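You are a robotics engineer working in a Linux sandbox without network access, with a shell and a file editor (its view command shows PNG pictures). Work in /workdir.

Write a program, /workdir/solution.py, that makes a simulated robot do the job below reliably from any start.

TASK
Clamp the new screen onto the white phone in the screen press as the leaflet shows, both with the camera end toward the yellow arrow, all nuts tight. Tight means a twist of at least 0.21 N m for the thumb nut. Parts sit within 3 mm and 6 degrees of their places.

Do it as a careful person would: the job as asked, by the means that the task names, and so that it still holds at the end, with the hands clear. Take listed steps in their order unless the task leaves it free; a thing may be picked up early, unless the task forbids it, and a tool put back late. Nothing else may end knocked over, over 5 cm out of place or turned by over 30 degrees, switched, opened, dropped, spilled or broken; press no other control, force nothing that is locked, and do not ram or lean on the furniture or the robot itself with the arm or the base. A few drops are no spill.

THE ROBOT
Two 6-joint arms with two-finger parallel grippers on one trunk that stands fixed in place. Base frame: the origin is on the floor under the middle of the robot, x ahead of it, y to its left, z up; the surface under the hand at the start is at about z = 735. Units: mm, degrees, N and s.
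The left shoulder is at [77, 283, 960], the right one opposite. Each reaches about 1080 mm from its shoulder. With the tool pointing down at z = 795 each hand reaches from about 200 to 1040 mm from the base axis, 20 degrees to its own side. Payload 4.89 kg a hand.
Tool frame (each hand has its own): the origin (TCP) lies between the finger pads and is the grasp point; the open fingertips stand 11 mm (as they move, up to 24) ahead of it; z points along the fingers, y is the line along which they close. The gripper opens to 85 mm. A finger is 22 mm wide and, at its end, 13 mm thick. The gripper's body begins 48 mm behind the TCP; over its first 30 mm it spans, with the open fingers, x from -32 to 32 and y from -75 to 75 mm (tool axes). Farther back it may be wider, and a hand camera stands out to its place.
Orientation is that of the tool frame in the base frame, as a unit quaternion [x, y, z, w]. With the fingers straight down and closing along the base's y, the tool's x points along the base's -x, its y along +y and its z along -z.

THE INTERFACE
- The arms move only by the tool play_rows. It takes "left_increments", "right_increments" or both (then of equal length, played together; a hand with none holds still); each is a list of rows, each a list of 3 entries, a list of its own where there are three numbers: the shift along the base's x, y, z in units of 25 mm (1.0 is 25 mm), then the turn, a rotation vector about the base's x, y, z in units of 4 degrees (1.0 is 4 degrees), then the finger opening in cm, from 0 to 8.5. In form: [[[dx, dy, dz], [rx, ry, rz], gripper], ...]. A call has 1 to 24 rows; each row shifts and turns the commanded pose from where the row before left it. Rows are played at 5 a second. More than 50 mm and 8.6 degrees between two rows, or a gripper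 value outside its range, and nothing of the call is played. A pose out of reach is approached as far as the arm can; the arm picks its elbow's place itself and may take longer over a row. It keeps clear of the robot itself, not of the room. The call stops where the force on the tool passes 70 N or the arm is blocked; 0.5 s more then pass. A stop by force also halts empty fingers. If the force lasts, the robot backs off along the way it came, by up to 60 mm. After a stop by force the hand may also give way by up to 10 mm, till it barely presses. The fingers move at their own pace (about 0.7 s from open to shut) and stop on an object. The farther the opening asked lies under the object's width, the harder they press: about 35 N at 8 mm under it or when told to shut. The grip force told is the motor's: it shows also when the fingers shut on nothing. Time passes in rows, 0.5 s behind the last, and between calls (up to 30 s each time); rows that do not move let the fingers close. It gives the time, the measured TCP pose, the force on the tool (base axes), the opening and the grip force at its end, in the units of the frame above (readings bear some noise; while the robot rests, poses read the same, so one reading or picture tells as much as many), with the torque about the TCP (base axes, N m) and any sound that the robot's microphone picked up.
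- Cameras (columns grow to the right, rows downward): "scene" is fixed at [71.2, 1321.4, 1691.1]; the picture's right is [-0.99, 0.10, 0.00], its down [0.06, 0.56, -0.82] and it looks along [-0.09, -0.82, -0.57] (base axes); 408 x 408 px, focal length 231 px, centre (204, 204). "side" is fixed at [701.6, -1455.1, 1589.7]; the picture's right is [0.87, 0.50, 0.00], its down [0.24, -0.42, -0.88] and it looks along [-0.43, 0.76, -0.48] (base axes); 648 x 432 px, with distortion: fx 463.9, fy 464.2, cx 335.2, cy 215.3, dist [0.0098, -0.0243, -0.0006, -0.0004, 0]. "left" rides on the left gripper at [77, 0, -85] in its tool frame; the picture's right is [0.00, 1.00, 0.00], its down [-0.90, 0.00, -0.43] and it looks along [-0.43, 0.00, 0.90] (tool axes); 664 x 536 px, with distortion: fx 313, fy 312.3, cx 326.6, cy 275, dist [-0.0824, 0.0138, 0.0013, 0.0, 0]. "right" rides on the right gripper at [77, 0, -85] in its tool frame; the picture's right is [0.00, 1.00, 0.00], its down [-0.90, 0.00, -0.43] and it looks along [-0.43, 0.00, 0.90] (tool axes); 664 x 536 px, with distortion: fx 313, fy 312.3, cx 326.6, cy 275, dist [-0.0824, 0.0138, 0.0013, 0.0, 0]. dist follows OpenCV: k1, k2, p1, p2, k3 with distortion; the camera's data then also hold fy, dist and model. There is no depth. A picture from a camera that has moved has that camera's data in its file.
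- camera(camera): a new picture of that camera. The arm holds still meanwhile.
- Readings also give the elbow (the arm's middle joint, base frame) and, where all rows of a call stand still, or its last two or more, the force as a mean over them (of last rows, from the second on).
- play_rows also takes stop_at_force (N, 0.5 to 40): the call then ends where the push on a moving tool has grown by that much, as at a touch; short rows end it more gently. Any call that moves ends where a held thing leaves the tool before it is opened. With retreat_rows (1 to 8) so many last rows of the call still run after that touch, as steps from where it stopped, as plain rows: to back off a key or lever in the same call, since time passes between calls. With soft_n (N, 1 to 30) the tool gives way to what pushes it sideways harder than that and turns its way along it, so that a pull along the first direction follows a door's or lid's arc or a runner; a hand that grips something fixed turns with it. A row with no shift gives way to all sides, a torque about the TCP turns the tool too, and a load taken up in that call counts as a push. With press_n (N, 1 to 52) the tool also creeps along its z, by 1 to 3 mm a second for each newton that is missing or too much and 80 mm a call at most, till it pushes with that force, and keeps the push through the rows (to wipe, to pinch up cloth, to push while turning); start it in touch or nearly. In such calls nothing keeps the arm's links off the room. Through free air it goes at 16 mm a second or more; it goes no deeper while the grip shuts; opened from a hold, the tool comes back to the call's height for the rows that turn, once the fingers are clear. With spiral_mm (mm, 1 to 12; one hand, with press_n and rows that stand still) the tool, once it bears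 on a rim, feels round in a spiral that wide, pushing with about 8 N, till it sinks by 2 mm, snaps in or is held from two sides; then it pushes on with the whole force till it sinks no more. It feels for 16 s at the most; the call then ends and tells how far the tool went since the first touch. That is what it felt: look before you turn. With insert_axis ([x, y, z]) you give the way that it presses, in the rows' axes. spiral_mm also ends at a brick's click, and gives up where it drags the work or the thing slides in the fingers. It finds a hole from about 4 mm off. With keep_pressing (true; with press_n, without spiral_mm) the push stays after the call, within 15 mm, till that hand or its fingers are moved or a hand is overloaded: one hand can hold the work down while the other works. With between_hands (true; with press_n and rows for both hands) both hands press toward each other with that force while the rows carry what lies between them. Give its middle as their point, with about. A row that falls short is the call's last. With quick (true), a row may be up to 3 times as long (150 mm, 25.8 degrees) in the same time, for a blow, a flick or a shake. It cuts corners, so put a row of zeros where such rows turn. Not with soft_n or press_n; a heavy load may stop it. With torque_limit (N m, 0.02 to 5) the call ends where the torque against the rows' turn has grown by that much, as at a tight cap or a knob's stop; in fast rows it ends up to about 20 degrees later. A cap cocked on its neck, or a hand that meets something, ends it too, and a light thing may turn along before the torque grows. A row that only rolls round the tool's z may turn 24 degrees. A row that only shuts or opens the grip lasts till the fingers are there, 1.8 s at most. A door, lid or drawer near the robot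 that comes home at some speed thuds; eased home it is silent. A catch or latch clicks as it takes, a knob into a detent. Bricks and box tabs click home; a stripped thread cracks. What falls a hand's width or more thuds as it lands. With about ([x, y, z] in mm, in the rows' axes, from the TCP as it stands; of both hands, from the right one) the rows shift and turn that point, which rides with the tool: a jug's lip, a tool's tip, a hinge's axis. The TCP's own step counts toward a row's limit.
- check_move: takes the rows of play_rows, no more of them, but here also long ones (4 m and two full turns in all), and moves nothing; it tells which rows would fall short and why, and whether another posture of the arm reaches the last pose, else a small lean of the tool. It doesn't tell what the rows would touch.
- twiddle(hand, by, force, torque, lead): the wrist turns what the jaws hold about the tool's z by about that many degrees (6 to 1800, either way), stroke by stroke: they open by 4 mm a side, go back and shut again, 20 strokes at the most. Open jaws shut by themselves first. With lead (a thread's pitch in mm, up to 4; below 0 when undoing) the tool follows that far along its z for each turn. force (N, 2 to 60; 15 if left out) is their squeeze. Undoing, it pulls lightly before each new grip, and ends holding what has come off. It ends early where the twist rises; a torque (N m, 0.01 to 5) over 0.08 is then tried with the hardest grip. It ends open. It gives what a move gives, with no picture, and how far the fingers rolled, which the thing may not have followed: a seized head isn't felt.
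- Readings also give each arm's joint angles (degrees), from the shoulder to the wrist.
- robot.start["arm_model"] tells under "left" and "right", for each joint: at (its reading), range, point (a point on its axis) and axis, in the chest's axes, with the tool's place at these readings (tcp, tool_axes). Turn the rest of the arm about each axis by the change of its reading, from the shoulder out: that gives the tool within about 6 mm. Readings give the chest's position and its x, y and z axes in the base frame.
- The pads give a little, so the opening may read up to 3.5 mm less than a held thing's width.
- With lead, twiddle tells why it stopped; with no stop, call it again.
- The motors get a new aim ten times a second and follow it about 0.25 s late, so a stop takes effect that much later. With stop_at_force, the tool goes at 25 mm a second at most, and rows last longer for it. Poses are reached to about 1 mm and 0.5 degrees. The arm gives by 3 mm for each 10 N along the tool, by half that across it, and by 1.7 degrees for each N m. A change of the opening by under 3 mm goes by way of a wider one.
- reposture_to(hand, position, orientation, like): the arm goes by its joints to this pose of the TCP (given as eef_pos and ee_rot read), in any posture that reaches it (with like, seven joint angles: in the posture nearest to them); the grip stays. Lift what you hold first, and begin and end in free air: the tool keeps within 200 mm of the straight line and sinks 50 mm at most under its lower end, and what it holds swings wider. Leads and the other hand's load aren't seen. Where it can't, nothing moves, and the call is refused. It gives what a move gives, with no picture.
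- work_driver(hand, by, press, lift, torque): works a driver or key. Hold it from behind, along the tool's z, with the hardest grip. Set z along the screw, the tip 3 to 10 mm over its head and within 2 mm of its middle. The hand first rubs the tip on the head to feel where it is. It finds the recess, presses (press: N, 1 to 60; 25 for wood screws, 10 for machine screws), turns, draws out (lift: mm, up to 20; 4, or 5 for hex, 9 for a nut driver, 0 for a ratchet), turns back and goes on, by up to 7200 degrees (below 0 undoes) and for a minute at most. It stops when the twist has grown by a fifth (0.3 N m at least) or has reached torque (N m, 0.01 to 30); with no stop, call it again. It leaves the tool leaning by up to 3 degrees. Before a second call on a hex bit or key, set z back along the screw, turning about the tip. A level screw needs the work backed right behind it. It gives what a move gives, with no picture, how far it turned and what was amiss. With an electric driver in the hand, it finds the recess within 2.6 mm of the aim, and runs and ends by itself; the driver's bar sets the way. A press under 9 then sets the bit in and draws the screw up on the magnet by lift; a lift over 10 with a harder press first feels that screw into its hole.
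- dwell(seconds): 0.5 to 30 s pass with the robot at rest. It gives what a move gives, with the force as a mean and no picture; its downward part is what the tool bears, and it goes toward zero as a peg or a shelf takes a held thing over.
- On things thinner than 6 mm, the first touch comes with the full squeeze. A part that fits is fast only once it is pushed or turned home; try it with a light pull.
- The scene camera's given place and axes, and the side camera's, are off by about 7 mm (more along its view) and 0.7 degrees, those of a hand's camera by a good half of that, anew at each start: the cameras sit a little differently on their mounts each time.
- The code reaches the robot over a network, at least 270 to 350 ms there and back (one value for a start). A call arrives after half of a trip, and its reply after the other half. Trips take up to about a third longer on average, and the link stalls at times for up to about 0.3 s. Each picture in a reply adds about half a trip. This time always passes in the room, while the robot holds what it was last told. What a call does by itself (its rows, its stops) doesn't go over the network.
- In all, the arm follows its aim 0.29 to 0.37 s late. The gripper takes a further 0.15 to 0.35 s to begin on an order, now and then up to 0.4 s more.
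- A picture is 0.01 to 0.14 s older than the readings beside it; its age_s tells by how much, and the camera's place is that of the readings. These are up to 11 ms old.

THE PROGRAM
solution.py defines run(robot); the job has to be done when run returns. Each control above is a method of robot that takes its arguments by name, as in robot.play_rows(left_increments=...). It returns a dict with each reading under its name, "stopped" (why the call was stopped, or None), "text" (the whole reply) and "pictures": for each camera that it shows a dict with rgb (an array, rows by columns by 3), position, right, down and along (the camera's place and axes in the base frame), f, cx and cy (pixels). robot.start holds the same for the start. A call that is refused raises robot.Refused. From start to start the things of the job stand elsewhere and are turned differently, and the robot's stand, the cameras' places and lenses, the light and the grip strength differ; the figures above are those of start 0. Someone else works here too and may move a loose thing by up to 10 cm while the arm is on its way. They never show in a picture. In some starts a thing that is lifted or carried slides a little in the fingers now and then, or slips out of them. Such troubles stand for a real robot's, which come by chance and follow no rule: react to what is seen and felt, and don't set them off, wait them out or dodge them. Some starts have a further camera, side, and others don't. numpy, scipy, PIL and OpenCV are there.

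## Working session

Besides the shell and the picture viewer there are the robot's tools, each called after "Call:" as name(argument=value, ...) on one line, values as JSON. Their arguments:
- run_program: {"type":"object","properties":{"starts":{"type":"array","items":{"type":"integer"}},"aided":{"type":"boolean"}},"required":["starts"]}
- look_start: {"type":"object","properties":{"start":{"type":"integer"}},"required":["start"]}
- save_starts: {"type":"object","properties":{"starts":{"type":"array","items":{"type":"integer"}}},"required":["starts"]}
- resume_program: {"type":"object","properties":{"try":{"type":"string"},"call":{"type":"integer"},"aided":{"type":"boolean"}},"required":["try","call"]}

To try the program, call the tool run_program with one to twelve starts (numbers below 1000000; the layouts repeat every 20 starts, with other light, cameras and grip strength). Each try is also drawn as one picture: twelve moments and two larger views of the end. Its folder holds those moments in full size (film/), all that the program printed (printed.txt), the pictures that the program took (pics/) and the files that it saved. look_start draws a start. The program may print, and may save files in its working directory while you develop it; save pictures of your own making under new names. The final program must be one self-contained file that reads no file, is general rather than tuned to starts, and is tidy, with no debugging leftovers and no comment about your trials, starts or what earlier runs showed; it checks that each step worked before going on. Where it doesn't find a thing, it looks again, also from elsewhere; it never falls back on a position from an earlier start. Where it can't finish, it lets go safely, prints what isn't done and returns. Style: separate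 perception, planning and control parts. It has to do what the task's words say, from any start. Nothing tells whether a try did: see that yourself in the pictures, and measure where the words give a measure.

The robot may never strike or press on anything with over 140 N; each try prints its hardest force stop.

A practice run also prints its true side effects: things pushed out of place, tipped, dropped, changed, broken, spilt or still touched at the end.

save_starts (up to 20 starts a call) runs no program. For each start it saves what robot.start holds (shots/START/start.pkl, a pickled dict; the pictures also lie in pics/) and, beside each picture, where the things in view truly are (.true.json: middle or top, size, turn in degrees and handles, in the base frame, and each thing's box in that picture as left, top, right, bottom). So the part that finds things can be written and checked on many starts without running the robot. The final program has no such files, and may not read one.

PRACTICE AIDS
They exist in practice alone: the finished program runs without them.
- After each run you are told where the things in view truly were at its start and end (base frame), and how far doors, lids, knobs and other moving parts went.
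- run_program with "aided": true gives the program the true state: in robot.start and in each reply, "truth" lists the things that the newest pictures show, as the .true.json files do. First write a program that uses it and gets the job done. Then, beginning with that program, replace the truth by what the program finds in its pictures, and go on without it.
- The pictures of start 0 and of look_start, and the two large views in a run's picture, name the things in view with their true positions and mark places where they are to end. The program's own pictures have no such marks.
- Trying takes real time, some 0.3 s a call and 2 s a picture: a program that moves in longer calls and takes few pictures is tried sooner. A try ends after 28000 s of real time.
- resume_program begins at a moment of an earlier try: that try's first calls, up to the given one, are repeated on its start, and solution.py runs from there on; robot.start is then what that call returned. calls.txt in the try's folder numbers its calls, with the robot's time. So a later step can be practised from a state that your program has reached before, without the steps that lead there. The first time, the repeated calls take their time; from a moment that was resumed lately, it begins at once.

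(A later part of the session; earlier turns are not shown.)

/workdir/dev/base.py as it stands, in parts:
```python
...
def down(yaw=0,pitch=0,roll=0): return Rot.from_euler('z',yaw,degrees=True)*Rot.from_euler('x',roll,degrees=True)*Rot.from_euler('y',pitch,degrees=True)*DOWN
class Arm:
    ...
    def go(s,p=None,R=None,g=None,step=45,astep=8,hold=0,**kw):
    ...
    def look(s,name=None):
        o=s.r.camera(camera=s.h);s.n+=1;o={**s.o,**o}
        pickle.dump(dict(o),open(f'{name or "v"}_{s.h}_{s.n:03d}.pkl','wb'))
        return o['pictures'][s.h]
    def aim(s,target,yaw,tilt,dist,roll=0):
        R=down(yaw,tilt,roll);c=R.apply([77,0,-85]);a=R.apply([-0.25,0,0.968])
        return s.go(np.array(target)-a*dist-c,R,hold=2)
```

View /workdir/dev/v.png

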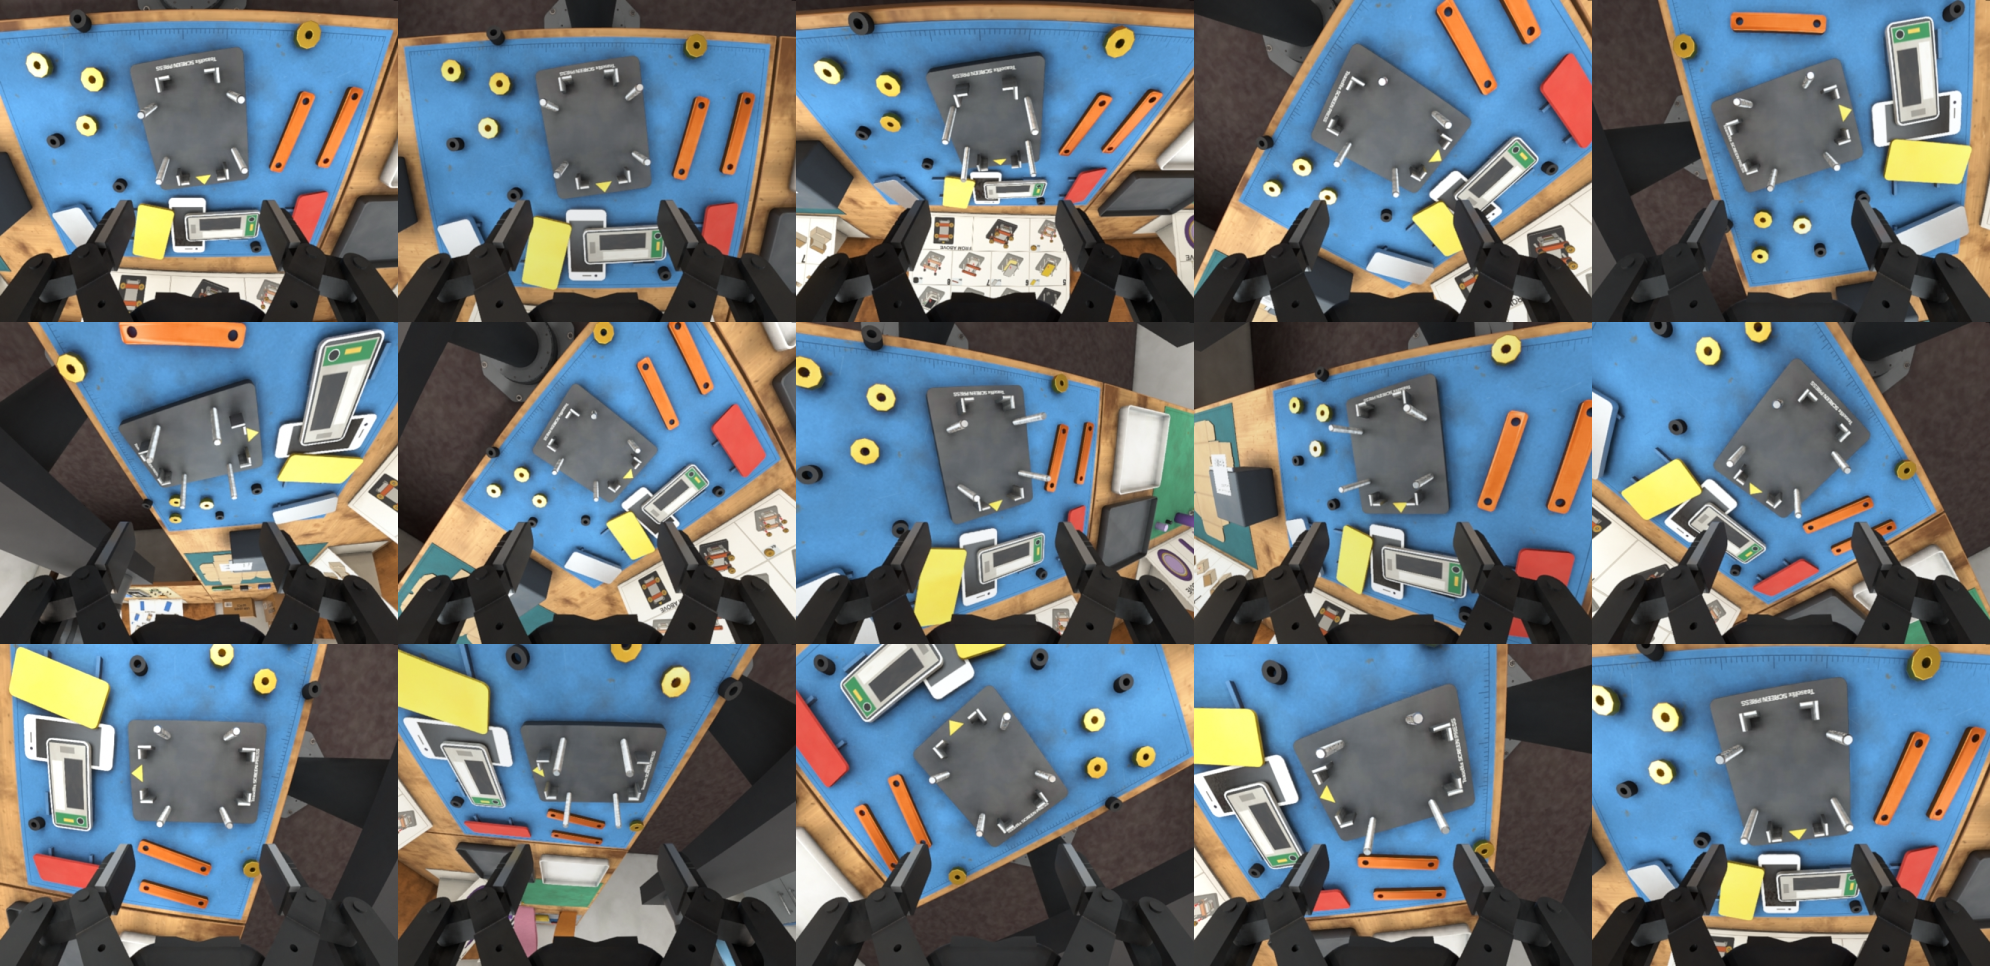

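View /workdir/dev/v2.png

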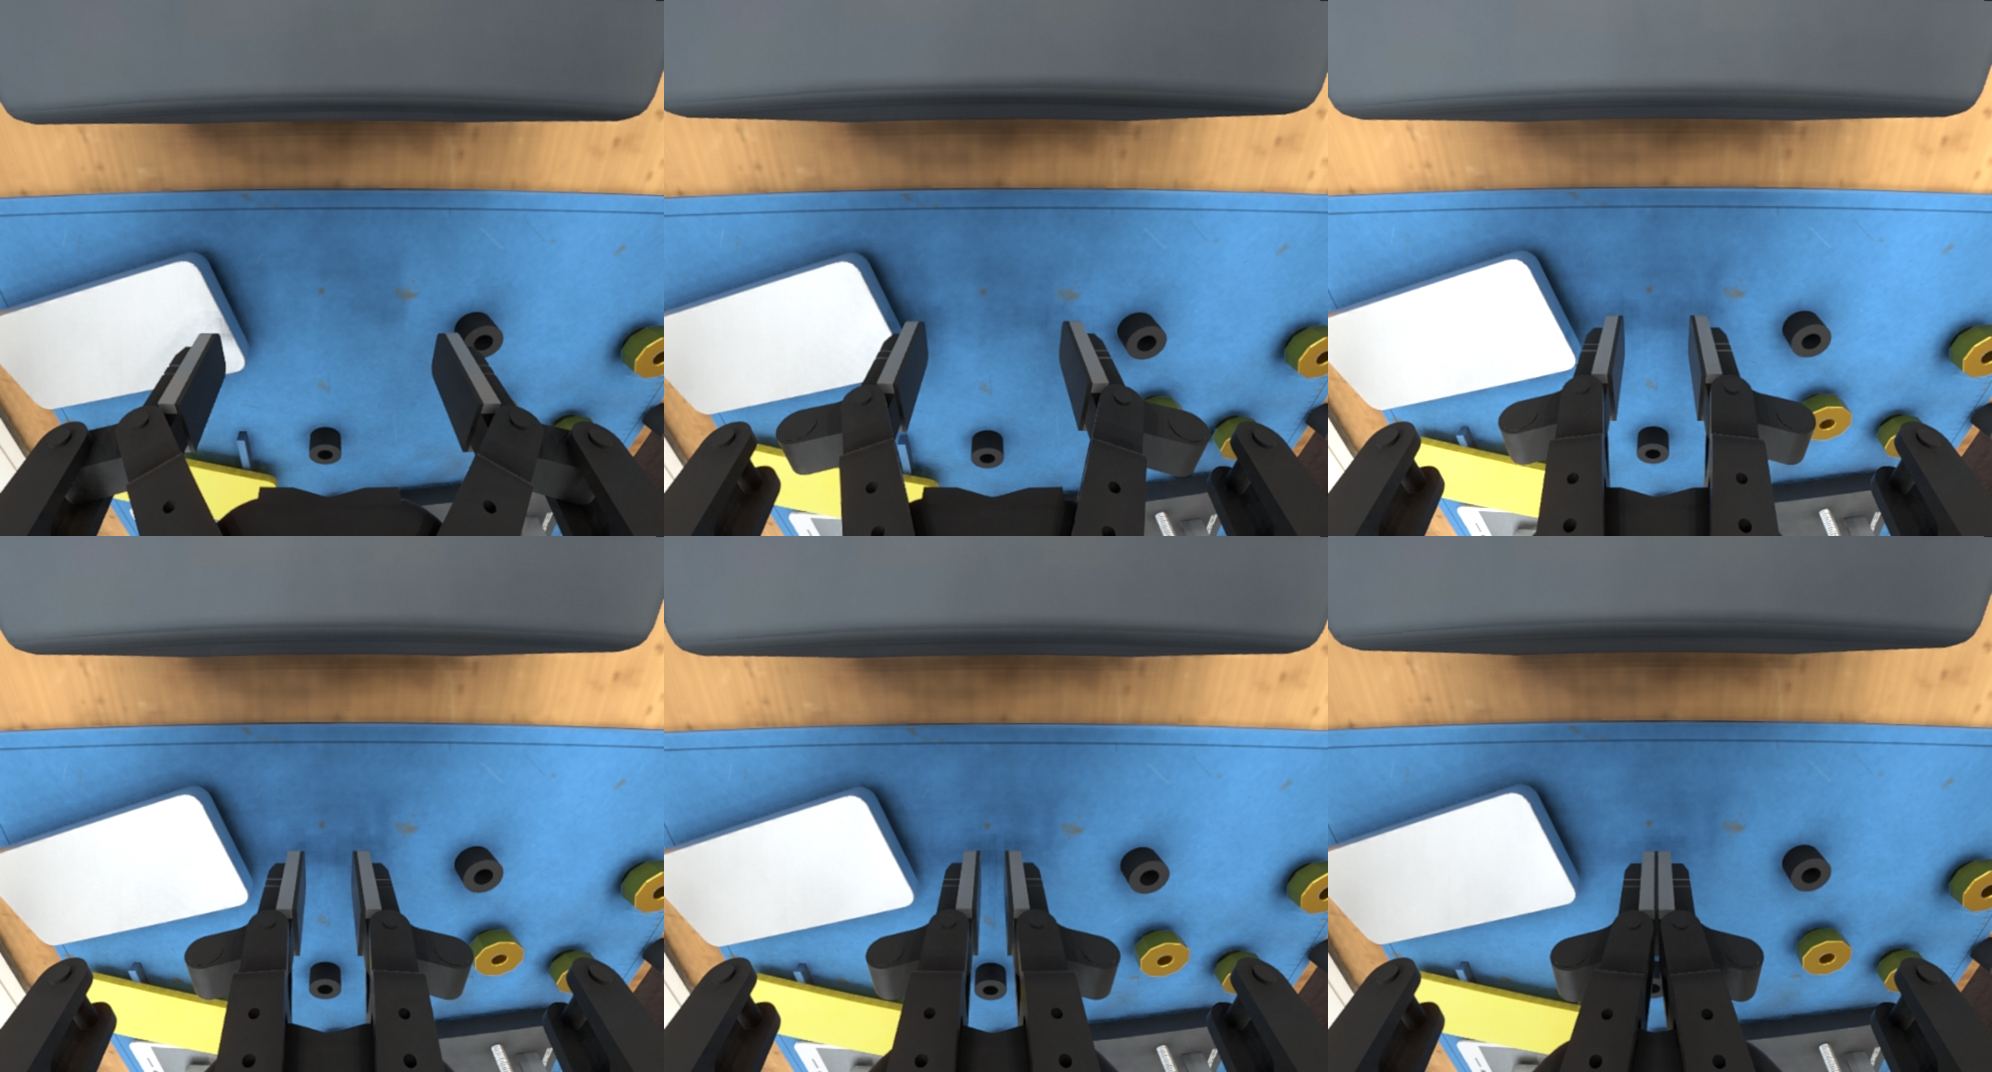

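```bash
cd /workdir; cat > dev/geo0.py <<'E'
import numpy as np,cv2,pickle,glob
from scipy.spatial.transform import Rotation as Rot
np.set_printoptions(precision=2,suppress=True)
def load(f):
    o=pickle.load(open(f,'rb'));h=[k for k in o['pictures']][0];return o,o['pictures'][h]
def proj(p,X):
    R=np.array([p['right'],p['down'],p['along']]);q=(X-p['position'])@R.T
    x,y=q[...,0]/q[...,2],q[...,1]/q[...,2];k1,k2,p1,p2,k3=p['dist'];r2=x*x+y*y;g=1+k1*r2+k2*r2*r2+k3*r2**3
    return np.stack([p['f']*(x*g+2*p1*x*y+p2*(r2+2*x*x))+p['cx'],p['fy']*(y*g+p1*(r2+2*y*y)+2*p2*x*y)+p['cy']],-1)
if __name__=='__main__':
    for f in sorted(glob.glob('runs/004_start0/cal*.pkl')):
        o,p=load(f);R=Rot.from_quat(o['right_ee_rot'])
        C=np.array([p['right'],p['down'],p['along']])
        print(R.inv().apply(p['position']-np.array(o['right_eef_pos'])),np.round(R.inv().apply(C).ravel(),4).tolist())
    o,p=load('runs/004_start0/cal_right_014.pkl')
    cv2.imwrite('dev/v.png',cv2.resize(p['rgb'][50:370,150:490,::-1],None,fx=4,fy=4,interpolation=cv2.INTER_CUBIC))
    for s in range(20):
        d=pickle.load(open(f'shots/{s}/start.pkl','rb'))
        for h in ('left','right')[:1]:
            p=d['pictures'][h];print(s,np.array(p['position'])-d[h+'_eef_pos'],p['along'],p['f'],p['fy'],p['cx'],p['cy'],p['dist'].tolist())
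E
python3 dev/geo0.py
```

```text
[ 77.4   -0.52 -84.3 ] [0.0019, 1.0, -0.0007, -0.9031, 0.0014, -0.4295, -0.4295, 0.0014, 0.903]
[ 77.54  -0.57 -84.32] [-0.0003, 1.0, 0.0001, -0.9024, -0.0003, -0.4307, -0.4307, -0.0002, 0.9024]
[ 77.59  -0.54 -84.54] [0.0001, 1.0, -0.0016, -0.9034, -0.0005, -0.4289, -0.4289, 0.0014, 0.9034]
[ 77.    -0.9  -84.54] [0.002, 1.0, 0.0007, -0.9028, 0.0021, -0.4304, -0.4304, 0.0002, 0.9026]
[ 76.21  -0.5  -84.58] [0.0005, 1.0, 0.0012, -0.9019, 0.001, -0.4322, -0.4322, -0.0009, 0.9017]
[ 76.21  -0.65 -84.34] [0.0008, 1.0, 0.0012, -0.9032, 0.0013, -0.4294, -0.4293, -0.0008, 0.9032]
[ 76.92  -0.4  -84.24] [-0.0008, 1.0, 0.0015, -0.9031, -0.0001, -0.4296, -0.4297, -0.0016, 0.903]
[ 77.37  -0.53 -84.49] [0.0005, 1.0, 0.0005, -0.9037, 0.0005, -0.4282, -0.4282, -0.0003, 0.9037]
[ 77.03  -0.37 -83.86] [0.0012, 1.0001, -0.0003, -0.9033, 0.0009, -0.429, -0.4291, 0.0008, 0.9032]
[ 77.34   0.63 -84.18] [0.0007, 1.0, -0.0002, -0.9033, 0.0005, -0.4289, -0.4291, 0.0004, 0.9034]
[ 77.43   0.57 -84.4 ] [-0.0004, 1.0, -0.0008, -0.9017, -0.0008, -0.4324, -0.4325, 0.0005, 0.9017]
[ 77.27   0.59 -84.41] [-0.0005, 1.0, -0.0016, -0.9023, -0.0012, -0.4311, -0.431, 0.0013, 0.9024]
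[ 76.61   0.88 -84.41] [0.001, 1.0, 0.0014, -0.9019, 0.0014, -0.4317, -0.4318, -0.0008, 0.902]
[ 77.6    0.18 -84.18] [0.0008, 1.0, -0.0021, -0.9026, -0.0002, -0.4304, -0.4304, 0.0022, 0.9026]
[ 77.47  -0.42 -84.25] [0.0014, 1.0, 0.0, -0.9034, 0.0012, -0.4286, -0.4286, 0.0006, 0.9035]
0 [-77.6  -0.1  83.9] [ 0.43  0.   -0.9 ] 313.0 312.3 326.6 275.0 [-0.0824, 0.0138, 0.0013, 0.0, 0.0]
1 [-77.1  -0.6  84. ] [ 0.43  0.   -0.9 ] 313.0 312.3 326.6 275.0 [-0.0824, 0.0138, 0.0013, 0.0, 0.0]
2 [-76.1  -0.5  83.9] [ 0.43 -0.   -0.9 ] 313.0 312.3 326.6 275.0 [-0.0824, 0.0138, 0.0013, 0.0, 0.0]
3 [-77.7   0.7  83.9] [ 0.43  0.   -0.9 ] 313.0 312.3 326.6 275.0 [-0.0824, 0.0138, 0.0013, 0.0, 0.0]
4 [-76.5  -0.7  84.1] [ 0.43 -0.   -0.9 ] 313.0 312.3 326.6 275.0 [-0.0824, 0.0138, 0.0013, 0.0, 0.0]
5 [-77.5  -0.4  84.1] [ 0.43 -0.   -0.9 ] 313.0 312.3 326.6 275.0 [-0.0824, 0.0138, 0.0013, 0.0, 0.0]
6 [-76.9   0.7  84. ] [ 0.43 -0.   -0.9 ] 313.0 312.3 326.6 275.0 [-0.0824, 0.0138, 0.0013, 0.0, 0.0]
7 [-76.5  -0.2  84. ] [ 0.43  0.   -0.9 ] 313.0 312.3 326.6 275.0 [-0.0824, 0.0138, 0.0013, 0.0, 0.0]
8 [-76.4  -0.8  84. ] [ 0.43 -0.   -0.9 ] 313.0 312.3 326.6 275.0 [-0.0824, 0.0138, 0.0013, 0.0, 0.0]
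9 [-77.3   0.2  84.1] [ 0.43 -0.   -0.9 ] 313.0 312.3 326.6 275.0 [-0.0824, 0.0138, 0.0013, 0.0, 0.0]
10 [-77.4  -0.6  84.1] [ 0.43  0.   -0.9 ] 313.0 312.3 326.6 275.0 [-0.0824, 0.0138, 0.0013, 0.0, 0.0]
11 [-76.9  -0.7  84. ] [ 0.43 -0.   -0.9 ] 313.0 312.3 326.6 275.0 [-0.0824, 0.0138, 0.0013, 0.0, 0.0]
12 [-76.8  -0.9  84.1] [ 0.43 -0.   -0.9 ] 313.0 312.3 326.6 275.0 [-0.0824, 0.0138, 0.0013, 0.0, 0.0]
13 [-76.5  -0.9  83.6] [ 0.43  0.   -0.9 ] 313.0 312.3 326.6 275.0 [-0.0824, 0.0138, 0.0013, 0.0, 0.0]
14 [-76.3  -0.5  84.1] [ 0.43  0.   -0.9 ] 313.0 312.3 326.6 275.0 [-0.0824, 0.0138, 0.0013, 0.0, 0.0]
15 [-76.4  -0.1  84. ] [ 0.43 -0.   -0.9 ] 313.0 312.3 326.6 275.0 [-0.0824, 0.0138, 0.0013, 0.0, 0.0]
16 [-77.2  -0.4  83.9] [ 0.43 -0.   -0.9 ] 313.0 312.3 326.6 275.0 [-0.0824, 0.0138, 0.0013, 0.0, 0.0]
17 [-77.7   0.1  83.9] [ 0.43  0.   -0.9 ] 313.0 312.3 326.6 275.0 [-0.0824, 0.0138, 0.0013, 0.0, 0.0]
18 [-76.8  -0.6  83.9] [ 0.43  0.   -0.9 ] 313.0 312.3 326.6 275.0 [-0.0824, 0.0138, 0.0013, 0.0, 0.0]
19 [-76.4  -0.3  84.1] [ 0.43 -0.   -0.9 ] 313.0 312.3 326.6 275.0 [-0.0824, 0.0138, 0.0013, 0.0, 0.0]
```

View /workdir/dev/v.png

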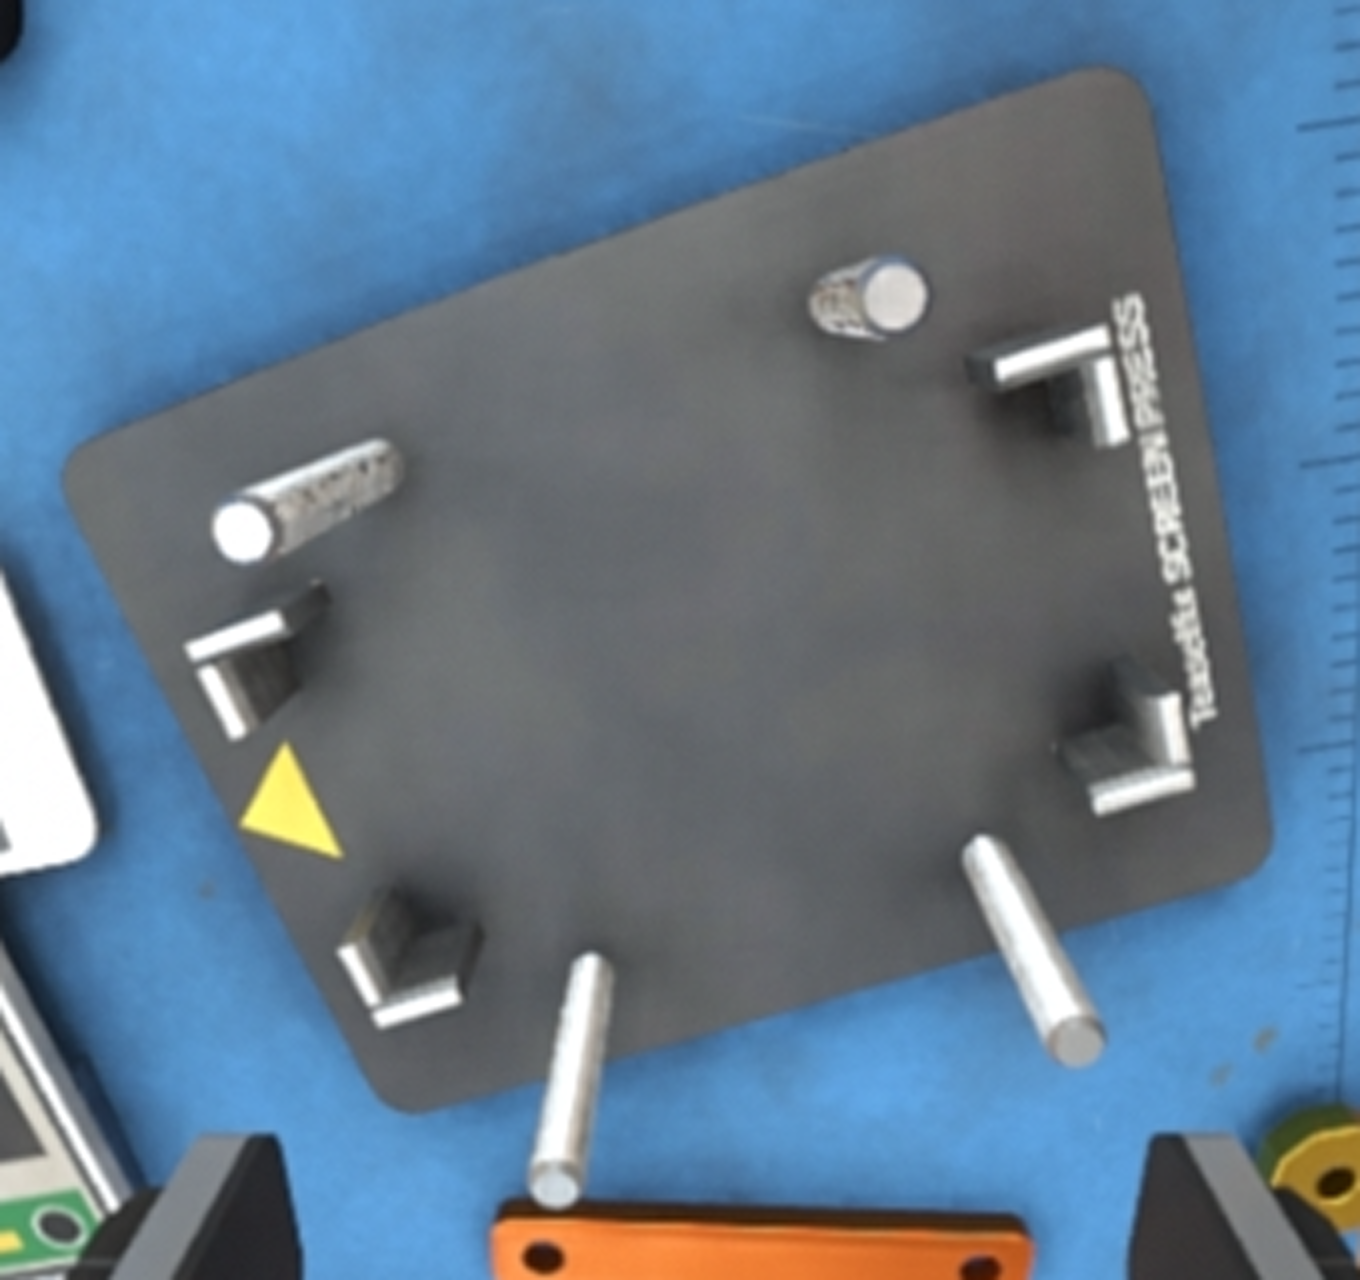

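```bash
cd /workdir; cat > dev/collect.py <<'E'
def run(robot):
    t0=time.time()
    T=robot.start['truth'];T=T['things'] if isinstance(T,dict) else T
    b=[t for t in T if t['name']=='screen press base'][0];B=np.array(b['centre'][:2]+[760.])
    h='right' if B[1]<20 else 'left';sg=1 if h=='right' else -1
    a=Arm(robot,h);o=Arm(robot,'left' if h=='right' else 'right')
    o.go([450,sg*560,1080])
    M=B+[70,0,0]
    for dy in (-110,110):
        a.go([M[0]+50,M[1]+dy,1010],down(0,10),hold=1);a.look('sur')
    for yaw,tilt,dist,roll in [(-80,-20,240,0),(0,12,220,0),(80,-20,240,0)]:
        a.aim(B,yaw,tilt,dist,roll);a.look('cal')
    seen={}
    for t in T:
        n=t['name'];seen[n]=seen.get(n,0)+1
        if n=='screen press base' or t['size'][1] not in (124,114,19,28) or seen[n]>(1 if n!='thumb nut' else 1):continue
        yaw=(t['yaw']+90+90)%180-90
        a.go(t['centre'][:2]+[840],down(yaw),hold=1);a.look(n.split()[-1])
    r=robot.check_move(**{h+'_increments':[[[30,0,0],[0,0,0],8.5]]});print(r)
    print('wall',time.time()-t0,t0)
E
cat dev/base.py dev/collect.py > solution.py
```

```text
(no output)
```

Call:
run_program(starts=[21,24,26,39], aided=true)

```text
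start 21: the program ran to its end; ended at 44 s after 28 calls; force stops 0; side effects: none; picture: runs/005_start21/film.png
truly, at the start (base frame, mm): screen press base middle [420.0, -110.0, 774.0], turned -90.0 degrees; red rubber bed middle [647.0, 117.0, 743.0], turned 76.0 degrees; white phone body middle [637.0, -3.0, 747.0], turned -94.0 degrees; new screen middle [605.0, -100.0, 745.0], turned -92.0 degrees; yellow rubber pad middle [597.0, -138.0, 747.0], turned -83.0 degrees; pressure plate middle [581.0, -255.0, 748.0], turned -90.0 degrees; cross bar middle [435.0, 118.0, 741.0], turned -89.0 degrees; cross bar middle [435.0, 56.0, 741.0], turned -93.0 degrees; rubber buffer middle [469.0, -241.0, 743.0], turned -39.0 degrees; rubber buffer middle [320.0, -5.0, 743.0], turned -26.0 degrees; rubber buffer middle [350.0, 119.0, 743.0], turned -108.0 degrees; rubber buffer middle [522.0, 23.0, 743.0], turned 38.0 degrees; thumb nut middle [624.0, -324.0, 744.0], turned -69.0 degrees; thumb nut middle [402.0, -267.0, 744.0], turned 18.0 degrees; thumb nut middle [418.0, -354.0, 743.0], turned 52.0 degrees; thumb nut middle [352.0, -294.0, 744.0], turned -100.0 degrees
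truly, at the end (base frame, mm): screen press base middle [420.0, -110.0, 774.0], turned -90.0 degrees; red rubber bed middle [647.0, 117.0, 743.0], turned 76.0 degrees; white phone body middle [637.0, -3.0, 747.0], turned -94.0 degrees; new screen middle [605.0, -100.0, 745.0], turned -92.0 degrees; yellow rubber pad middle [597.0, -138.0, 747.0], turned -83.0 degrees; pressure plate middle [581.0, -255.0, 748.0], turned -90.0 degrees; cross bar middle [435.0, 118.0, 741.0], turned -89.0 degrees; cross bar middle [435.0, 56.0, 741.0], turned -93.0 degrees; rubber buffer middle [469.0, -241.0, 743.0], turned -39.0 degrees; rubber buffer middle [320.0, -5.0, 743.0], turned -26.0 degrees; rubber buffer middle [350.0, 119.0, 743.0], turned -108.0 degrees; rubber buffer middle [522.0, 23.0, 743.0], turned 38.0 degrees; thumb nut middle [624.0, -324.0, 744.0], turned -69.0 degrees; thumb nut middle [402.0, -267.0, 744.0], turned 18.0 degrees; thumb nut middle [418.0, -354.0, 743.0], turned 52.0 degrees; thumb nut middle [352.0, -294.0, 744.0], turned -100.0 degrees
': 'row 1 (row 1: joint 3 at its end (1 is at the shoulder); short by 400.0 mm and 0.0 degrees; no clear posture reaches the last pose from here)', 'truth': [{'name': 'screen press base', 'centre': [420.0, -110.0, 774.0], 'size': [130.0, 170.0, 75.0], 'yaw': -90.0, 'tilt': 0, 'foot_top_z': [737.0, 812.0]}, {'name': 'red rubber bed', 'centre': [647.0, 117.0, 743.0], 'size': [58.0, 124.0, 5.0], 'yaw': 76.0, 'tilt': 8, 'foot_top_z': [737.0, 750.0]}, {'name': 'white phone body', 'centre': [637.0, -3.0, 747.0], 'size': [58.0, 124.0, 6.0], 'yaw': -94.0, 'tilt': 0, 'foot_top_z': [744.0, 750.0]}, {'name': 'new screen', 'centre': [605.0, -100.0, 745.0], 'size': [58.0, 124.0, 2.0], 'yaw': -92.0, 'tilt': 0, 'foot_top_z': [744.0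, 746.0]}, {'name': 'yellow rubber pad', 'centre': [597.0, -138.0, 747.0], 'size': [58.0, 124.0, 5.0], 'yaw': -83.0, 'tilt': 12, 'foot_top_z': [736.0, 757.0]}, {'name': 'pressure plate', 'centre': [581.0, -255.0, 748.0], 'size': [58.0, 124.0, 10.0], 'yaw': -90.0, 'tilt': 12, 'foot_top_z': [737.0, 759.0]}, {'name': 'cross bar', 'centre': [435.0, 118.0, 741.0], 'size': [20.0, 114.0, 8.0], 'yaw': -89.0, 'tilt': 0, 'foot_top_z': [737.0, 745.0]}, {'name': 'cross bar', 'centre': [435.0, 56.0, 741.0], 'size': [20.0, 114.0, 8.0], 'yaw': -93.0, 'tilt': 0, 'foot_top_z': [737.0, 745.0]}, {'name': 'rubber buffer', 'centre': [469.0, -241.0, 743.0], 'size': [19.0, 19.0, 12.0], 'yaw': -39.0, 'tilt': 0, 'foot_top_z': [737.0, 749.0]}, {'name': 'rubber buffer', 'centre': [320.0, -5.0, 743.0], 'size': [19.0, 19.0, 12.0], 'yaw': -26.0, 'tilt': 0, 'foot_top_z': [737.0, 749.0]}, {'name': 'rubber buffer', 'centre': [350.0, 119.0, 743.0], 'size': [19.0, 19.0, 12.0], 'yaw': -108.0, 'tilt': 0, 'foot_top_z': [737.0, 749.0]}, {'name': 'rubber buffer', 'centre': [522.0, 23.0, 743.0], 'size': [19.0, 19.0, 12.0], 'yaw': 38.0, 'tilt': 0, 'foot_top_z': [737.0, 749.0]}, {'name': 'thumb nut', 'centre': [624.0, -324.0, 744.0], 'size': [28.0, 28.0, 14.0], 'yaw': -69.0, 'tilt': 0, 'foot_top_z': [737.0, 751.0]}, {'name': 'thumb nut', 'centre': [402.0, -267.0, 744.0], 'size': [28.0, 28.0, 14.0], 'yaw': 18.0, 'tilt': 0, 'foot_top_z': [737.0, 751.0]}, {'name': 'thumb nut', 'centre': [418.0, -354.0, 743.0], 'size': [28.0, 28.0, 14.0], 'yaw': 52.0, 'tilt': 10, 'foot_top_z': [733.0, 754.0]}, {'name': 'thumb nut', 'centre': [352.0, -294.0, 744.0], 'size': [28.0, 28.0, 14.0], 'yaw': -100.0, 'tilt': 0, 'foot_top_z': [737.0, 751.0]}], 'pictures': {}}
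wall 64.03545451164246 1797838229.5847657

start 24: the program ran to its end; ended at 47 s after 28 calls; force stops 0; side effects: none; picture: runs/005_start24/film.png
truly, at the start (base frame, mm): screen press base middle [395.0, -38.0, 774.0], turned -97.0 degrees; red rubber bed middle [555.0, 130.0, 747.0], turned -90.0 degrees; white phone body middle [586.0, 34.0, 747.0], turned -63.0 degrees; new screen middle [349.0, 125.0, 746.0], turned 92.0 degrees; yellow rubber pad middle [602.0, -252.0, 744.0], turned -33.0 degrees; pressure plate middle [399.0, -259.0, 742.0], turned 99.0 degrees; cross bar middle [374.0, 161.0, 741.0], turned -85.0 degrees; cross bar middle [375.0, 113.0, 741.0], turned -90.0 degrees; rubber buffer middle [562.0, 187.0, 743.0], turned 136.0 degrees; rubber buffer middle [432.0, -174.0, 743.0], turned -69.0 degrees; rubber buffer middle [306.0, -254.0, 743.0], turned 77.0 degrees; rubber buffer middle [333.0, 64.0, 743.0], turned 12.0 degrees; thumb nut middle [535.0, -94.0, 744.0], turned -98.0 degrees; thumb nut middle [511.0, -284.0, 744.0], turned 98.0 degrees; thumb nut middle [365.0, -182.0, 744.0], turned 21.0 degrees; thumb nut middle [259.0, -48.0, 743.0], turned 148.0 degrees
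truly, at the end (base frame, mm): screen press base middle [395.0, -38.0, 774.0], turned -97.0 degrees; red rubber bed middle [555.0, 130.0, 747.0], turned -90.0 degrees; white phone body middle [586.0, 34.0, 747.0], turned -63.0 degrees; new screen middle [349.0, 125.0, 746.0], turned 92.0 degrees; yellow rubber pad middle [602.0, -252.0, 744.0], turned -33.0 degrees; pressure plate middle [399.0, -259.0, 742.0], turned 99.0 degrees; cross bar middle [374.0, 161.0, 741.0], turned -85.0 degrees; cross bar middle [375.0, 113.0, 741.0], turned -90.0 degrees; rubber buffer middle [562.0, 187.0, 743.0], turned 136.0 degrees; rubber buffer middle [432.0, -174.0, 743.0], turned -69.0 degrees; rubber buffer middle [306.0, -254.0, 743.0], turned 77.0 degrees; rubber buffer middle [333.0, 64.0, 743.0], turned 12.0 degrees; thumb nut middle [535.0, -94.0, 744.0], turned -98.0 degrees; thumb nut middle [511.0, -284.0, 744.0], turned 98.0 degrees; thumb nut middle [365.0, -182.0, 744.0], turned 21.0 degrees; thumb nut middle [259.0, -48.0, 743.0], turned 148.0 degrees
 short': 'row 1 (row 1: joint 3 at its end (1 is at the shoulder); short by 366.0 mm and 0.0 degrees; no clear posture reaches the last pose from here)', 'truth': [{'name': 'screen press base', 'centre': [395.0, -38.0, 774.0], 'size': [130.0, 170.0, 75.0], 'yaw': -97.0, 'tilt': 0, 'foot_top_z': [737.0, 812.0]}, {'name': 'red rubber bed', 'centre': [555.0, 130.0, 747.0], 'size': [58.0, 124.0, 5.0], 'yaw': -90.0, 'tilt': 0, 'foot_top_z': [744.0, 749.0]}, {'name': 'white phone body', 'centre': [586.0, 34.0, 747.0], 'size': [58.0, 124.0, 6.0], 'yaw': -63.0, 'tilt': 0, 'foot_top_z': [744.0, 750.0]}, {'name': 'new screen', 'centre': [349.0, 125.0, 746.0], 'size': [58.0, 124.0, 2.0], 'yaw': 92.0, 'tilt': 0, 'foot_top_z': [745.0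, 747.0]}, {'name': 'yellow rubber pad', 'centre': [602.0, -252.0, 744.0], 'size': [58.0, 124.0, 5.0], 'yaw': -33.0, 'tilt': 10, 'foot_top_z': [737.0, 752.0]}, {'name': 'pressure plate', 'centre': [399.0, -259.0, 742.0], 'size': [58.0, 124.0, 10.0], 'yaw': 99.0, 'tilt': 0, 'foot_top_z': [737.0, 747.0]}, {'name': 'cross bar', 'centre': [374.0, 161.0, 741.0], 'size': [20.0, 114.0, 8.0], 'yaw': -85.0, 'tilt': 0, 'foot_top_z': [737.0, 745.0]}, {'name': 'cross bar', 'centre': [375.0, 113.0, 741.0], 'size': [20.0, 114.0, 8.0], 'yaw': -90.0, 'tilt': 0, 'foot_top_z': [737.0, 745.0]}, {'name': 'rubber buffer', 'centre': [562.0, 187.0, 743.0], 'size': [19.0, 19.0, 12.0], 'yaw': 136.0, 'tilt': 0, 'foot_top_z': [737.0, 749.0]}, {'name': 'rubber buffer', 'centre': [432.0, -174.0, 743.0], 'size': [19.0, 19.0, 12.0], 'yaw': -69.0, 'tilt': 0, 'foot_top_z': [737.0, 749.0]}, {'name': 'rubber buffer', 'centre': [306.0, -254.0, 743.0], 'size': [19.0, 19.0, 12.0], 'yaw': 77.0, 'tilt': 0, 'foot_top_z': [737.0, 749.0]}, {'name': 'rubber buffer', 'centre': [333.0, 64.0, 743.0], 'size': [19.0, 19.0, 12.0], 'yaw': 12.0, 'tilt': 0, 'foot_top_z': [737.0, 749.0]}, {'name': 'thumb nut', 'centre': [535.0, -94.0, 744.0], 'size': [28.0, 28.0, 14.0], 'yaw': -98.0, 'tilt': 0, 'foot_top_z': [737.0, 751.0]}, {'name': 'thumb nut', 'centre': [511.0, -284.0, 744.0], 'size': [28.0, 28.0, 14.0], 'yaw': 98.0, 'tilt': 0, 'foot_top_z': [737.0, 751.0]}, {'name': 'thumb nut', 'centre': [365.0, -182.0, 744.0], 'size': [28.0, 28.0, 14.0], 'yaw': 21.0, 'tilt': 0, 'foot_top_z': [737.0, 751.0]}, {'name': 'thumb nut', 'centre': [259.0, -48.0, 743.0], 'size': [28.0, 28.0, 14.0], 'yaw': 148.0, 'tilt': 11, 'foot_top_z': [733.0, 754.0]}], 'pictures': {}}
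wall 65.22058820724487 1797838229.9306371

start 26: the program ran to its end; ended at 50 s after 28 calls; force stops 0; side effects: none; picture: runs/005_start26/film.png
truly, at the start (base frame, mm): screen press base middle [369.0, -75.0, 774.0], turned -87.0 degrees; red rubber bed middle [497.0, 99.0, 746.0], turned 79.0 degrees; white phone body middle [540.0, -105.0, 747.0], turned -95.0 degrees; new screen middle [328.0, 93.0, 746.0], turned -60.0 degrees; yellow rubber pad middle [418.0, -225.0, 743.0], turned -88.0 degrees; pressure plate middle [556.0, -267.0, 747.0], turned -10.0 degrees; cross bar middle [292.0, 120.0, 741.0], turned -90.0 degrees; cross bar middle [323.0, 73.0, 741.0], turned -89.0 degrees; rubber buffer middle [228.0, -17.0, 743.0], turned 34.0 degrees; rubber buffer middle [553.0, 1.0, 743.0], turned -120.0 degrees; rubber buffer middle [231.0, 65.0, 743.0], turned 86.0 degrees; rubber buffer middle [600.0, -168.0, 742.0], turned -38.0 degrees; thumb nut middle [315.0, -220.0, 744.0], turned -62.0 degrees; thumb nut middle [339.0, -340.0, 744.0], turned 46.0 degrees; thumb nut middle [493.0, 11.0, 744.0], turned 36.0 degrees; thumb nut middle [259.0, -271.0, 744.0], turned 56.0 degrees
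truly, at the end (base frame, mm): screen press base middle [369.0, -75.0, 774.0], turned -87.0 degrees; red rubber bed middle [497.0, 99.0, 746.0], turned 79.0 degrees; white phone body middle [540.0, -105.0, 747.0], turned -95.0 degrees; new screen middle [328.0, 93.0, 746.0], turned -60.0 degrees; yellow rubber pad middle [418.0, -225.0, 743.0], turned -88.0 degrees; pressure plate middle [556.0, -267.0, 747.0], turned -10.0 degrees; cross bar middle [292.0, 120.0, 741.0], turned -90.0 degrees; cross bar middle [323.0, 73.0, 741.0], turned -89.0 degrees; rubber buffer middle [228.0, -17.0, 743.0], turned 34.0 degrees; rubber buffer middle [553.0, 1.0, 743.0], turned -120.0 degrees; rubber buffer middle [231.0, 65.0, 743.0], turned 86.0 degrees; rubber buffer middle [600.0, -168.0, 742.0], turned -38.0 degrees; thumb nut middle [315.0, -220.0, 744.0], turned -62.0 degrees; thumb nut middle [339.0, -340.0, 744.0], turned 46.0 degrees; thumb nut middle [493.0, 11.0, 744.0], turned 36.0 degrees; thumb nut middle [259.0, -271.0, 744.0], turned 56.0 degrees
fall short': 'row 1 (row 1: joint 3 at its end (1 is at the shoulder); short by 107.0 mm and 0.0 degrees; no clear posture reaches the last pose from here)', 'truth': [{'name': 'screen press base', 'centre': [369.0, -75.0, 774.0], 'size': [130.0, 170.0, 75.0], 'yaw': -87.0, 'tilt': 0, 'foot_top_z': [737.0, 812.0]}, {'name': 'red rubber bed', 'centre': [497.0, 99.0, 746.0], 'size': [58.0, 124.0, 5.0], 'yaw': 79.0, 'tilt': 11, 'foot_top_z': [736.0, 756.0]}, {'name': 'white phone body', 'centre': [540.0, -105.0, 747.0], 'size': [58.0, 124.0, 6.0], 'yaw': -95.0, 'tilt': 0, 'foot_top_z': [744.0, 750.0]}, {'name': 'new screen', 'centre': [328.0, 93.0, 746.0], 'size': [58.0, 124.0, 2.0], 'yaw': -60.0, 'tilt': 0, 'foot_top_z':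 [745.0, 747.0]}, {'name': 'yellow rubber pad', 'centre': [418.0, -225.0, 743.0], 'size': [58.0, 124.0, 5.0], 'yaw': -88.0, 'tilt': 4, 'foot_top_z': [737.0, 750.0]}, {'name': 'pressure plate', 'centre': [556.0, -267.0, 747.0], 'size': [58.0, 124.0, 10.0], 'yaw': -10.0, 'tilt': 8, 'foot_top_z': [737.0, 757.0]}, {'name': 'cross bar', 'centre': [292.0, 120.0, 741.0], 'size': [20.0, 114.0, 8.0], 'yaw': -90.0, 'tilt': 0, 'foot_top_z': [737.0, 745.0]}, {'name': 'cross bar', 'centre': [323.0, 73.0, 741.0], 'size': [20.0, 114.0, 8.0], 'yaw': -89.0, 'tilt': 0, 'foot_top_z': [737.0, 745.0]}, {'name': 'rubber buffer', 'centre': [228.0, -17.0, 743.0], 'size': [19.0, 19.0, 12.0], 'yaw': 34.0, 'tilt': 0, 'foot_top_z': [737.0, 749.0]}, {'name': 'rubber buffer', 'centre': [553.0, 1.0, 743.0], 'size': [19.0, 19.0, 12.0], 'yaw': -120.0, 'tilt': 0, 'foot_top_z': [737.0, 749.0]}, {'name': 'rubber buffer', 'centre': [231.0, 65.0, 743.0], 'size': [19.0, 19.0, 12.0], 'yaw': 86.0, 'tilt': 0, 'foot_top_z': [737.0, 749.0]}, {'name': 'rubber buffer', 'centre': [600.0, -168.0, 742.0], 'size': [19.0, 19.0, 12.0], 'yaw': -38.0, 'tilt': 7, 'foot_top_z': [735.0, 750.0]}, {'name': 'thumb nut', 'centre': [315.0, -220.0, 744.0], 'size': [28.0, 28.0, 14.0], 'yaw': -62.0, 'tilt': 0, 'foot_top_z': [737.0, 751.0]}, {'name': 'thumb nut', 'centre': [339.0, -340.0, 744.0], 'size': [28.0, 28.0, 14.0], 'yaw': 46.0, 'tilt': 0, 'foot_top_z': [737.0, 751.0]}, {'name': 'thumb nut', 'centre': [493.0, 11.0, 744.0], 'size': [28.0, 28.0, 14.0], 'yaw': 36.0, 'tilt': 0, 'foot_top_z': [737.0, 751.0]}, {'name': 'thumb nut', 'centre': [259.0, -271.0, 744.0], 'size': [28.0, 28.0, 14.0], 'yaw': 56.0, 'tilt': 0, 'foot_top_z': [737.0, 751.0]}], 'pictures': {}}
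wall 70.97835636138916 1797838227.7994347

start 39: the program ran to its end; ended at 53 s after 28 calls; force stops 0; side effects: none; picture: runs/005_start39/film.png
truly, at the start (base frame, mm): screen press base middle [627.0, 0.0, 774.0], turned -90.0 degrees; red rubber bed middle [781.0, 150.0, 745.0], turned -102.0 degrees; white phone body middle [757.0, 8.0, 749.0], turned 179.0 degrees; new screen middle [805.0, 11.0, 745.0], turned -90.0 degrees; yellow rubber pad middle [830.0, -59.0, 748.0], turned 1.0 degrees; pressure plate middle [798.0, -176.0, 749.0], turned -90.0 degrees; cross bar middle [634.0, 227.0, 741.0], turned -69.0 degrees; cross bar middle [625.0, 163.0, 741.0], turned -90.0 degrees; rubber buffer middle [556.0, 121.0, 743.0], turned -151.0 degrees; rubber buffer middle [602.0, 99.0, 743.0], turned -93.0 degrees; rubber buffer middle [503.0, -67.0, 742.0], turned -70.0 degrees; rubber buffer middle [509.0, 149.0, 743.0], turned -60.0 degrees; thumb nut middle [581.0, -171.0, 744.0], turned -36.0 degrees; thumb nut middle [680.0, -180.0, 744.0], turned 90.0 degrees; thumb nut middle [644.0, -135.0, 744.0], turned -88.0 degrees; thumb nut middle [534.0, -233.0, 744.0], turned -71.0 degrees
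truly, at the end (base frame, mm): screen press base middle [627.0, 0.0, 774.0], turned -90.0 degrees; red rubber bed middle [781.0, 150.0, 745.0], turned -102.0 degrees; white phone body middle [757.0, 8.0, 749.0], turned 179.0 degrees; new screen middle [805.0, 11.0, 745.0], turned -90.0 degrees; yellow rubber pad middle [830.0, -59.0, 748.0], turned 1.0 degrees; pressure plate middle [798.0, -176.0, 749.0], turned -90.0 degrees; cross bar middle [634.0, 227.0, 741.0], turned -69.0 degrees; cross bar middle [625.0, 163.0, 741.0], turned -90.0 degrees; rubber buffer middle [556.0, 121.0, 743.0], turned -151.0 degrees; rubber buffer middle [602.0, 99.0, 743.0], turned -93.0 degrees; rubber buffer middle [503.0, -67.0, 742.0], turned -70.0 degrees; rubber buffer middle [509.0, 149.0, 743.0], turned -60.0 degrees; thumb nut middle [581.0, -171.0, 744.0], turned -36.0 degrees; thumb nut middle [680.0, -180.0, 744.0], turned 90.0 degrees; thumb nut middle [644.0, -135.0, 744.0], turned -88.0 degrees; thumb nut middle [534.0, -233.0, 744.0], turned -71.0 degrees
 short': 'row 1 (row 1: joint 3 at its end (1 is at the shoulder); short by 372.0 mm and 0.0 degrees; no clear posture reaches the last pose from here)', 'truth': [{'name': 'screen press base', 'centre': [627.0, 0.0, 774.0], 'size': [130.0, 170.0, 75.0], 'yaw': -90.0, 'tilt': 0, 'foot_top_z': [737.0, 812.0]}, {'name': 'red rubber bed', 'centre': [781.0, 150.0, 745.0], 'size': [58.0, 124.0, 5.0], 'yaw': -102.0, 'tilt': 11, 'foot_top_z': [737.0, 753.0]}, {'name': 'white phone body', 'centre': [757.0, 8.0, 749.0], 'size': [58.0, 124.0, 6.0], 'yaw': 179.0, 'tilt': 0, 'foot_top_z': [746.0, 752.0]}, {'name': 'new screen', 'centre': [805.0, 11.0, 745.0], 'size': [58.0, 124.0, 2.0], 'yaw': -90.0, 'tilt': 0, 'foot_top_z': [744.0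, 746.0]}, {'name': 'yellow rubber pad', 'centre': [830.0, -59.0, 748.0], 'size': [58.0, 124.0, 5.0], 'yaw': 1.0, 'tilt': 1, 'foot_top_z': [744.0, 751.0]}, {'name': 'pressure plate', 'centre': [798.0, -176.0, 749.0], 'size': [58.0, 124.0, 10.0], 'yaw': -90.0, 'tilt': 0, 'foot_top_z': [744.0, 754.0]}, {'name': 'cross bar', 'centre': [634.0, 227.0, 741.0], 'size': [20.0, 114.0, 8.0], 'yaw': -69.0, 'tilt': 0, 'foot_top_z': [737.0, 745.0]}, {'name': 'cross bar', 'centre': [625.0, 163.0, 741.0], 'size': [20.0, 114.0, 8.0], 'yaw': -90.0, 'tilt': 0, 'foot_top_z': [737.0, 745.0]}, {'name': 'rubber buffer', 'centre': [556.0, 121.0, 743.0], 'size': [19.0, 19.0, 12.0], 'yaw': -151.0, 'tilt': 0, 'foot_top_z': [737.0, 749.0]}, {'name': 'rubber buffer', 'centre': [602.0, 99.0, 743.0], 'size': [19.0, 19.0, 12.0], 'yaw': -93.0, 'tilt': 0, 'foot_top_z': [737.0, 749.0]}, {'name': 'rubber buffer', 'centre': [503.0, -67.0, 742.0], 'size': [19.0, 19.0, 12.0], 'yaw': -70.0, 'tilt': 9, 'foot_top_z': [734.0, 750.0]}, {'name': 'rubber buffer', 'centre': [509.0, 149.0, 743.0], 'size': [19.0, 19.0, 12.0], 'yaw': -60.0, 'tilt': 10, 'foot_top_z': [734.0, 751.0]}, {'name': 'thumb nut', 'centre': [581.0, -171.0, 744.0], 'size': [28.0, 28.0, 14.0], 'yaw': -36.0, 'tilt': 0, 'foot_top_z': [737.0, 751.0]}, {'name': 'thumb nut', 'centre': [680.0, -180.0, 744.0], 'size': [28.0, 28.0, 14.0], 'yaw': 90.0, 'tilt': 0, 'foot_top_z': [737.0, 751.0]}, {'name': 'thumb nut', 'centre': [644.0, -135.0, 744.0], 'size': [28.0, 28.0, 14.0], 'yaw': -88.0, 'tilt': 0, 'foot_top_z': [737.0, 751.0]}, {'name': 'thumb nut', 'centre': [534.0, -233.0, 744.0], 'size': [28.0, 28.0, 14.0], 'yaw': -71.0, 'tilt': 0, 'foot_top_z': [737.0, 751.0]}], 'pictures': {}}
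wall 70.37381076812744 1797838229.7382483
```

```bash
cd /workdir; ls runs; tail -qn1 runs/00[5-8]*/printed.txt
```

```text
002_start0
003_start0
004_start0
005_start21
005_start24
005_start26
005_start39
wall 64.03545451164246 1797838229.5847657
wall 65.22058820724487 1797838229.9306371
wall 70.97835636138916 1797838227.7994347
wall 70.37381076812744 1797838229.7382483
```

```bash
cd /workdir; ls runs/005_start26/*.pkl | xargs -n1 basename | tr '\n' ' '; python3 -c "
import cv2,numpy as np,glob,pickle
rows=[]
for s in (21,24,26,39):
    L=[]
    for n in ('bed','body','screen','plate','bar'):
        f=glob.glob(f'runs/005_start{s}/{n}_*.pkl')[0]
        im=list(pickle.load(open(f,'rb'))['pictures'].values())[0]['rgb'][:,:,::-1]
        L.append(cv2.resize(im[135:375,247:407],None,fx=2,fy=2,interpolation=cv2.INTER_CUBIC))
    S=[]
    for n in ('buffer','nut'):
        f=glob.glob(f'runs/005_start{s}/{n}_*.pkl')[0]
        im=list(pickle.load(open(f,'rb'))['pictures'].values())[0]['rgb'][:,:,::-1]
        S.append(cv2.resize(im[238:298,297:357],None,fx=4,fy=4,interpolation=cv2.INTER_CUBIC))
    rows.append(np.hstack(L+[np.vstack(S)]))
cv2.imwrite('dev/v.png',np.vstack(rows))
"
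```

```text
bar_right_011.pkl bed_right_006.pkl body_right_007.pkl buffer_right_012.pkl cal_right_003.pkl cal_right_004.pkl cal_right_005.pkl nut_right_013.pkl pad_right_009.pkl plate_right_010.pkl screen_right_008.pkl sur_right_001.pkl sur_right_002.pkl 
```

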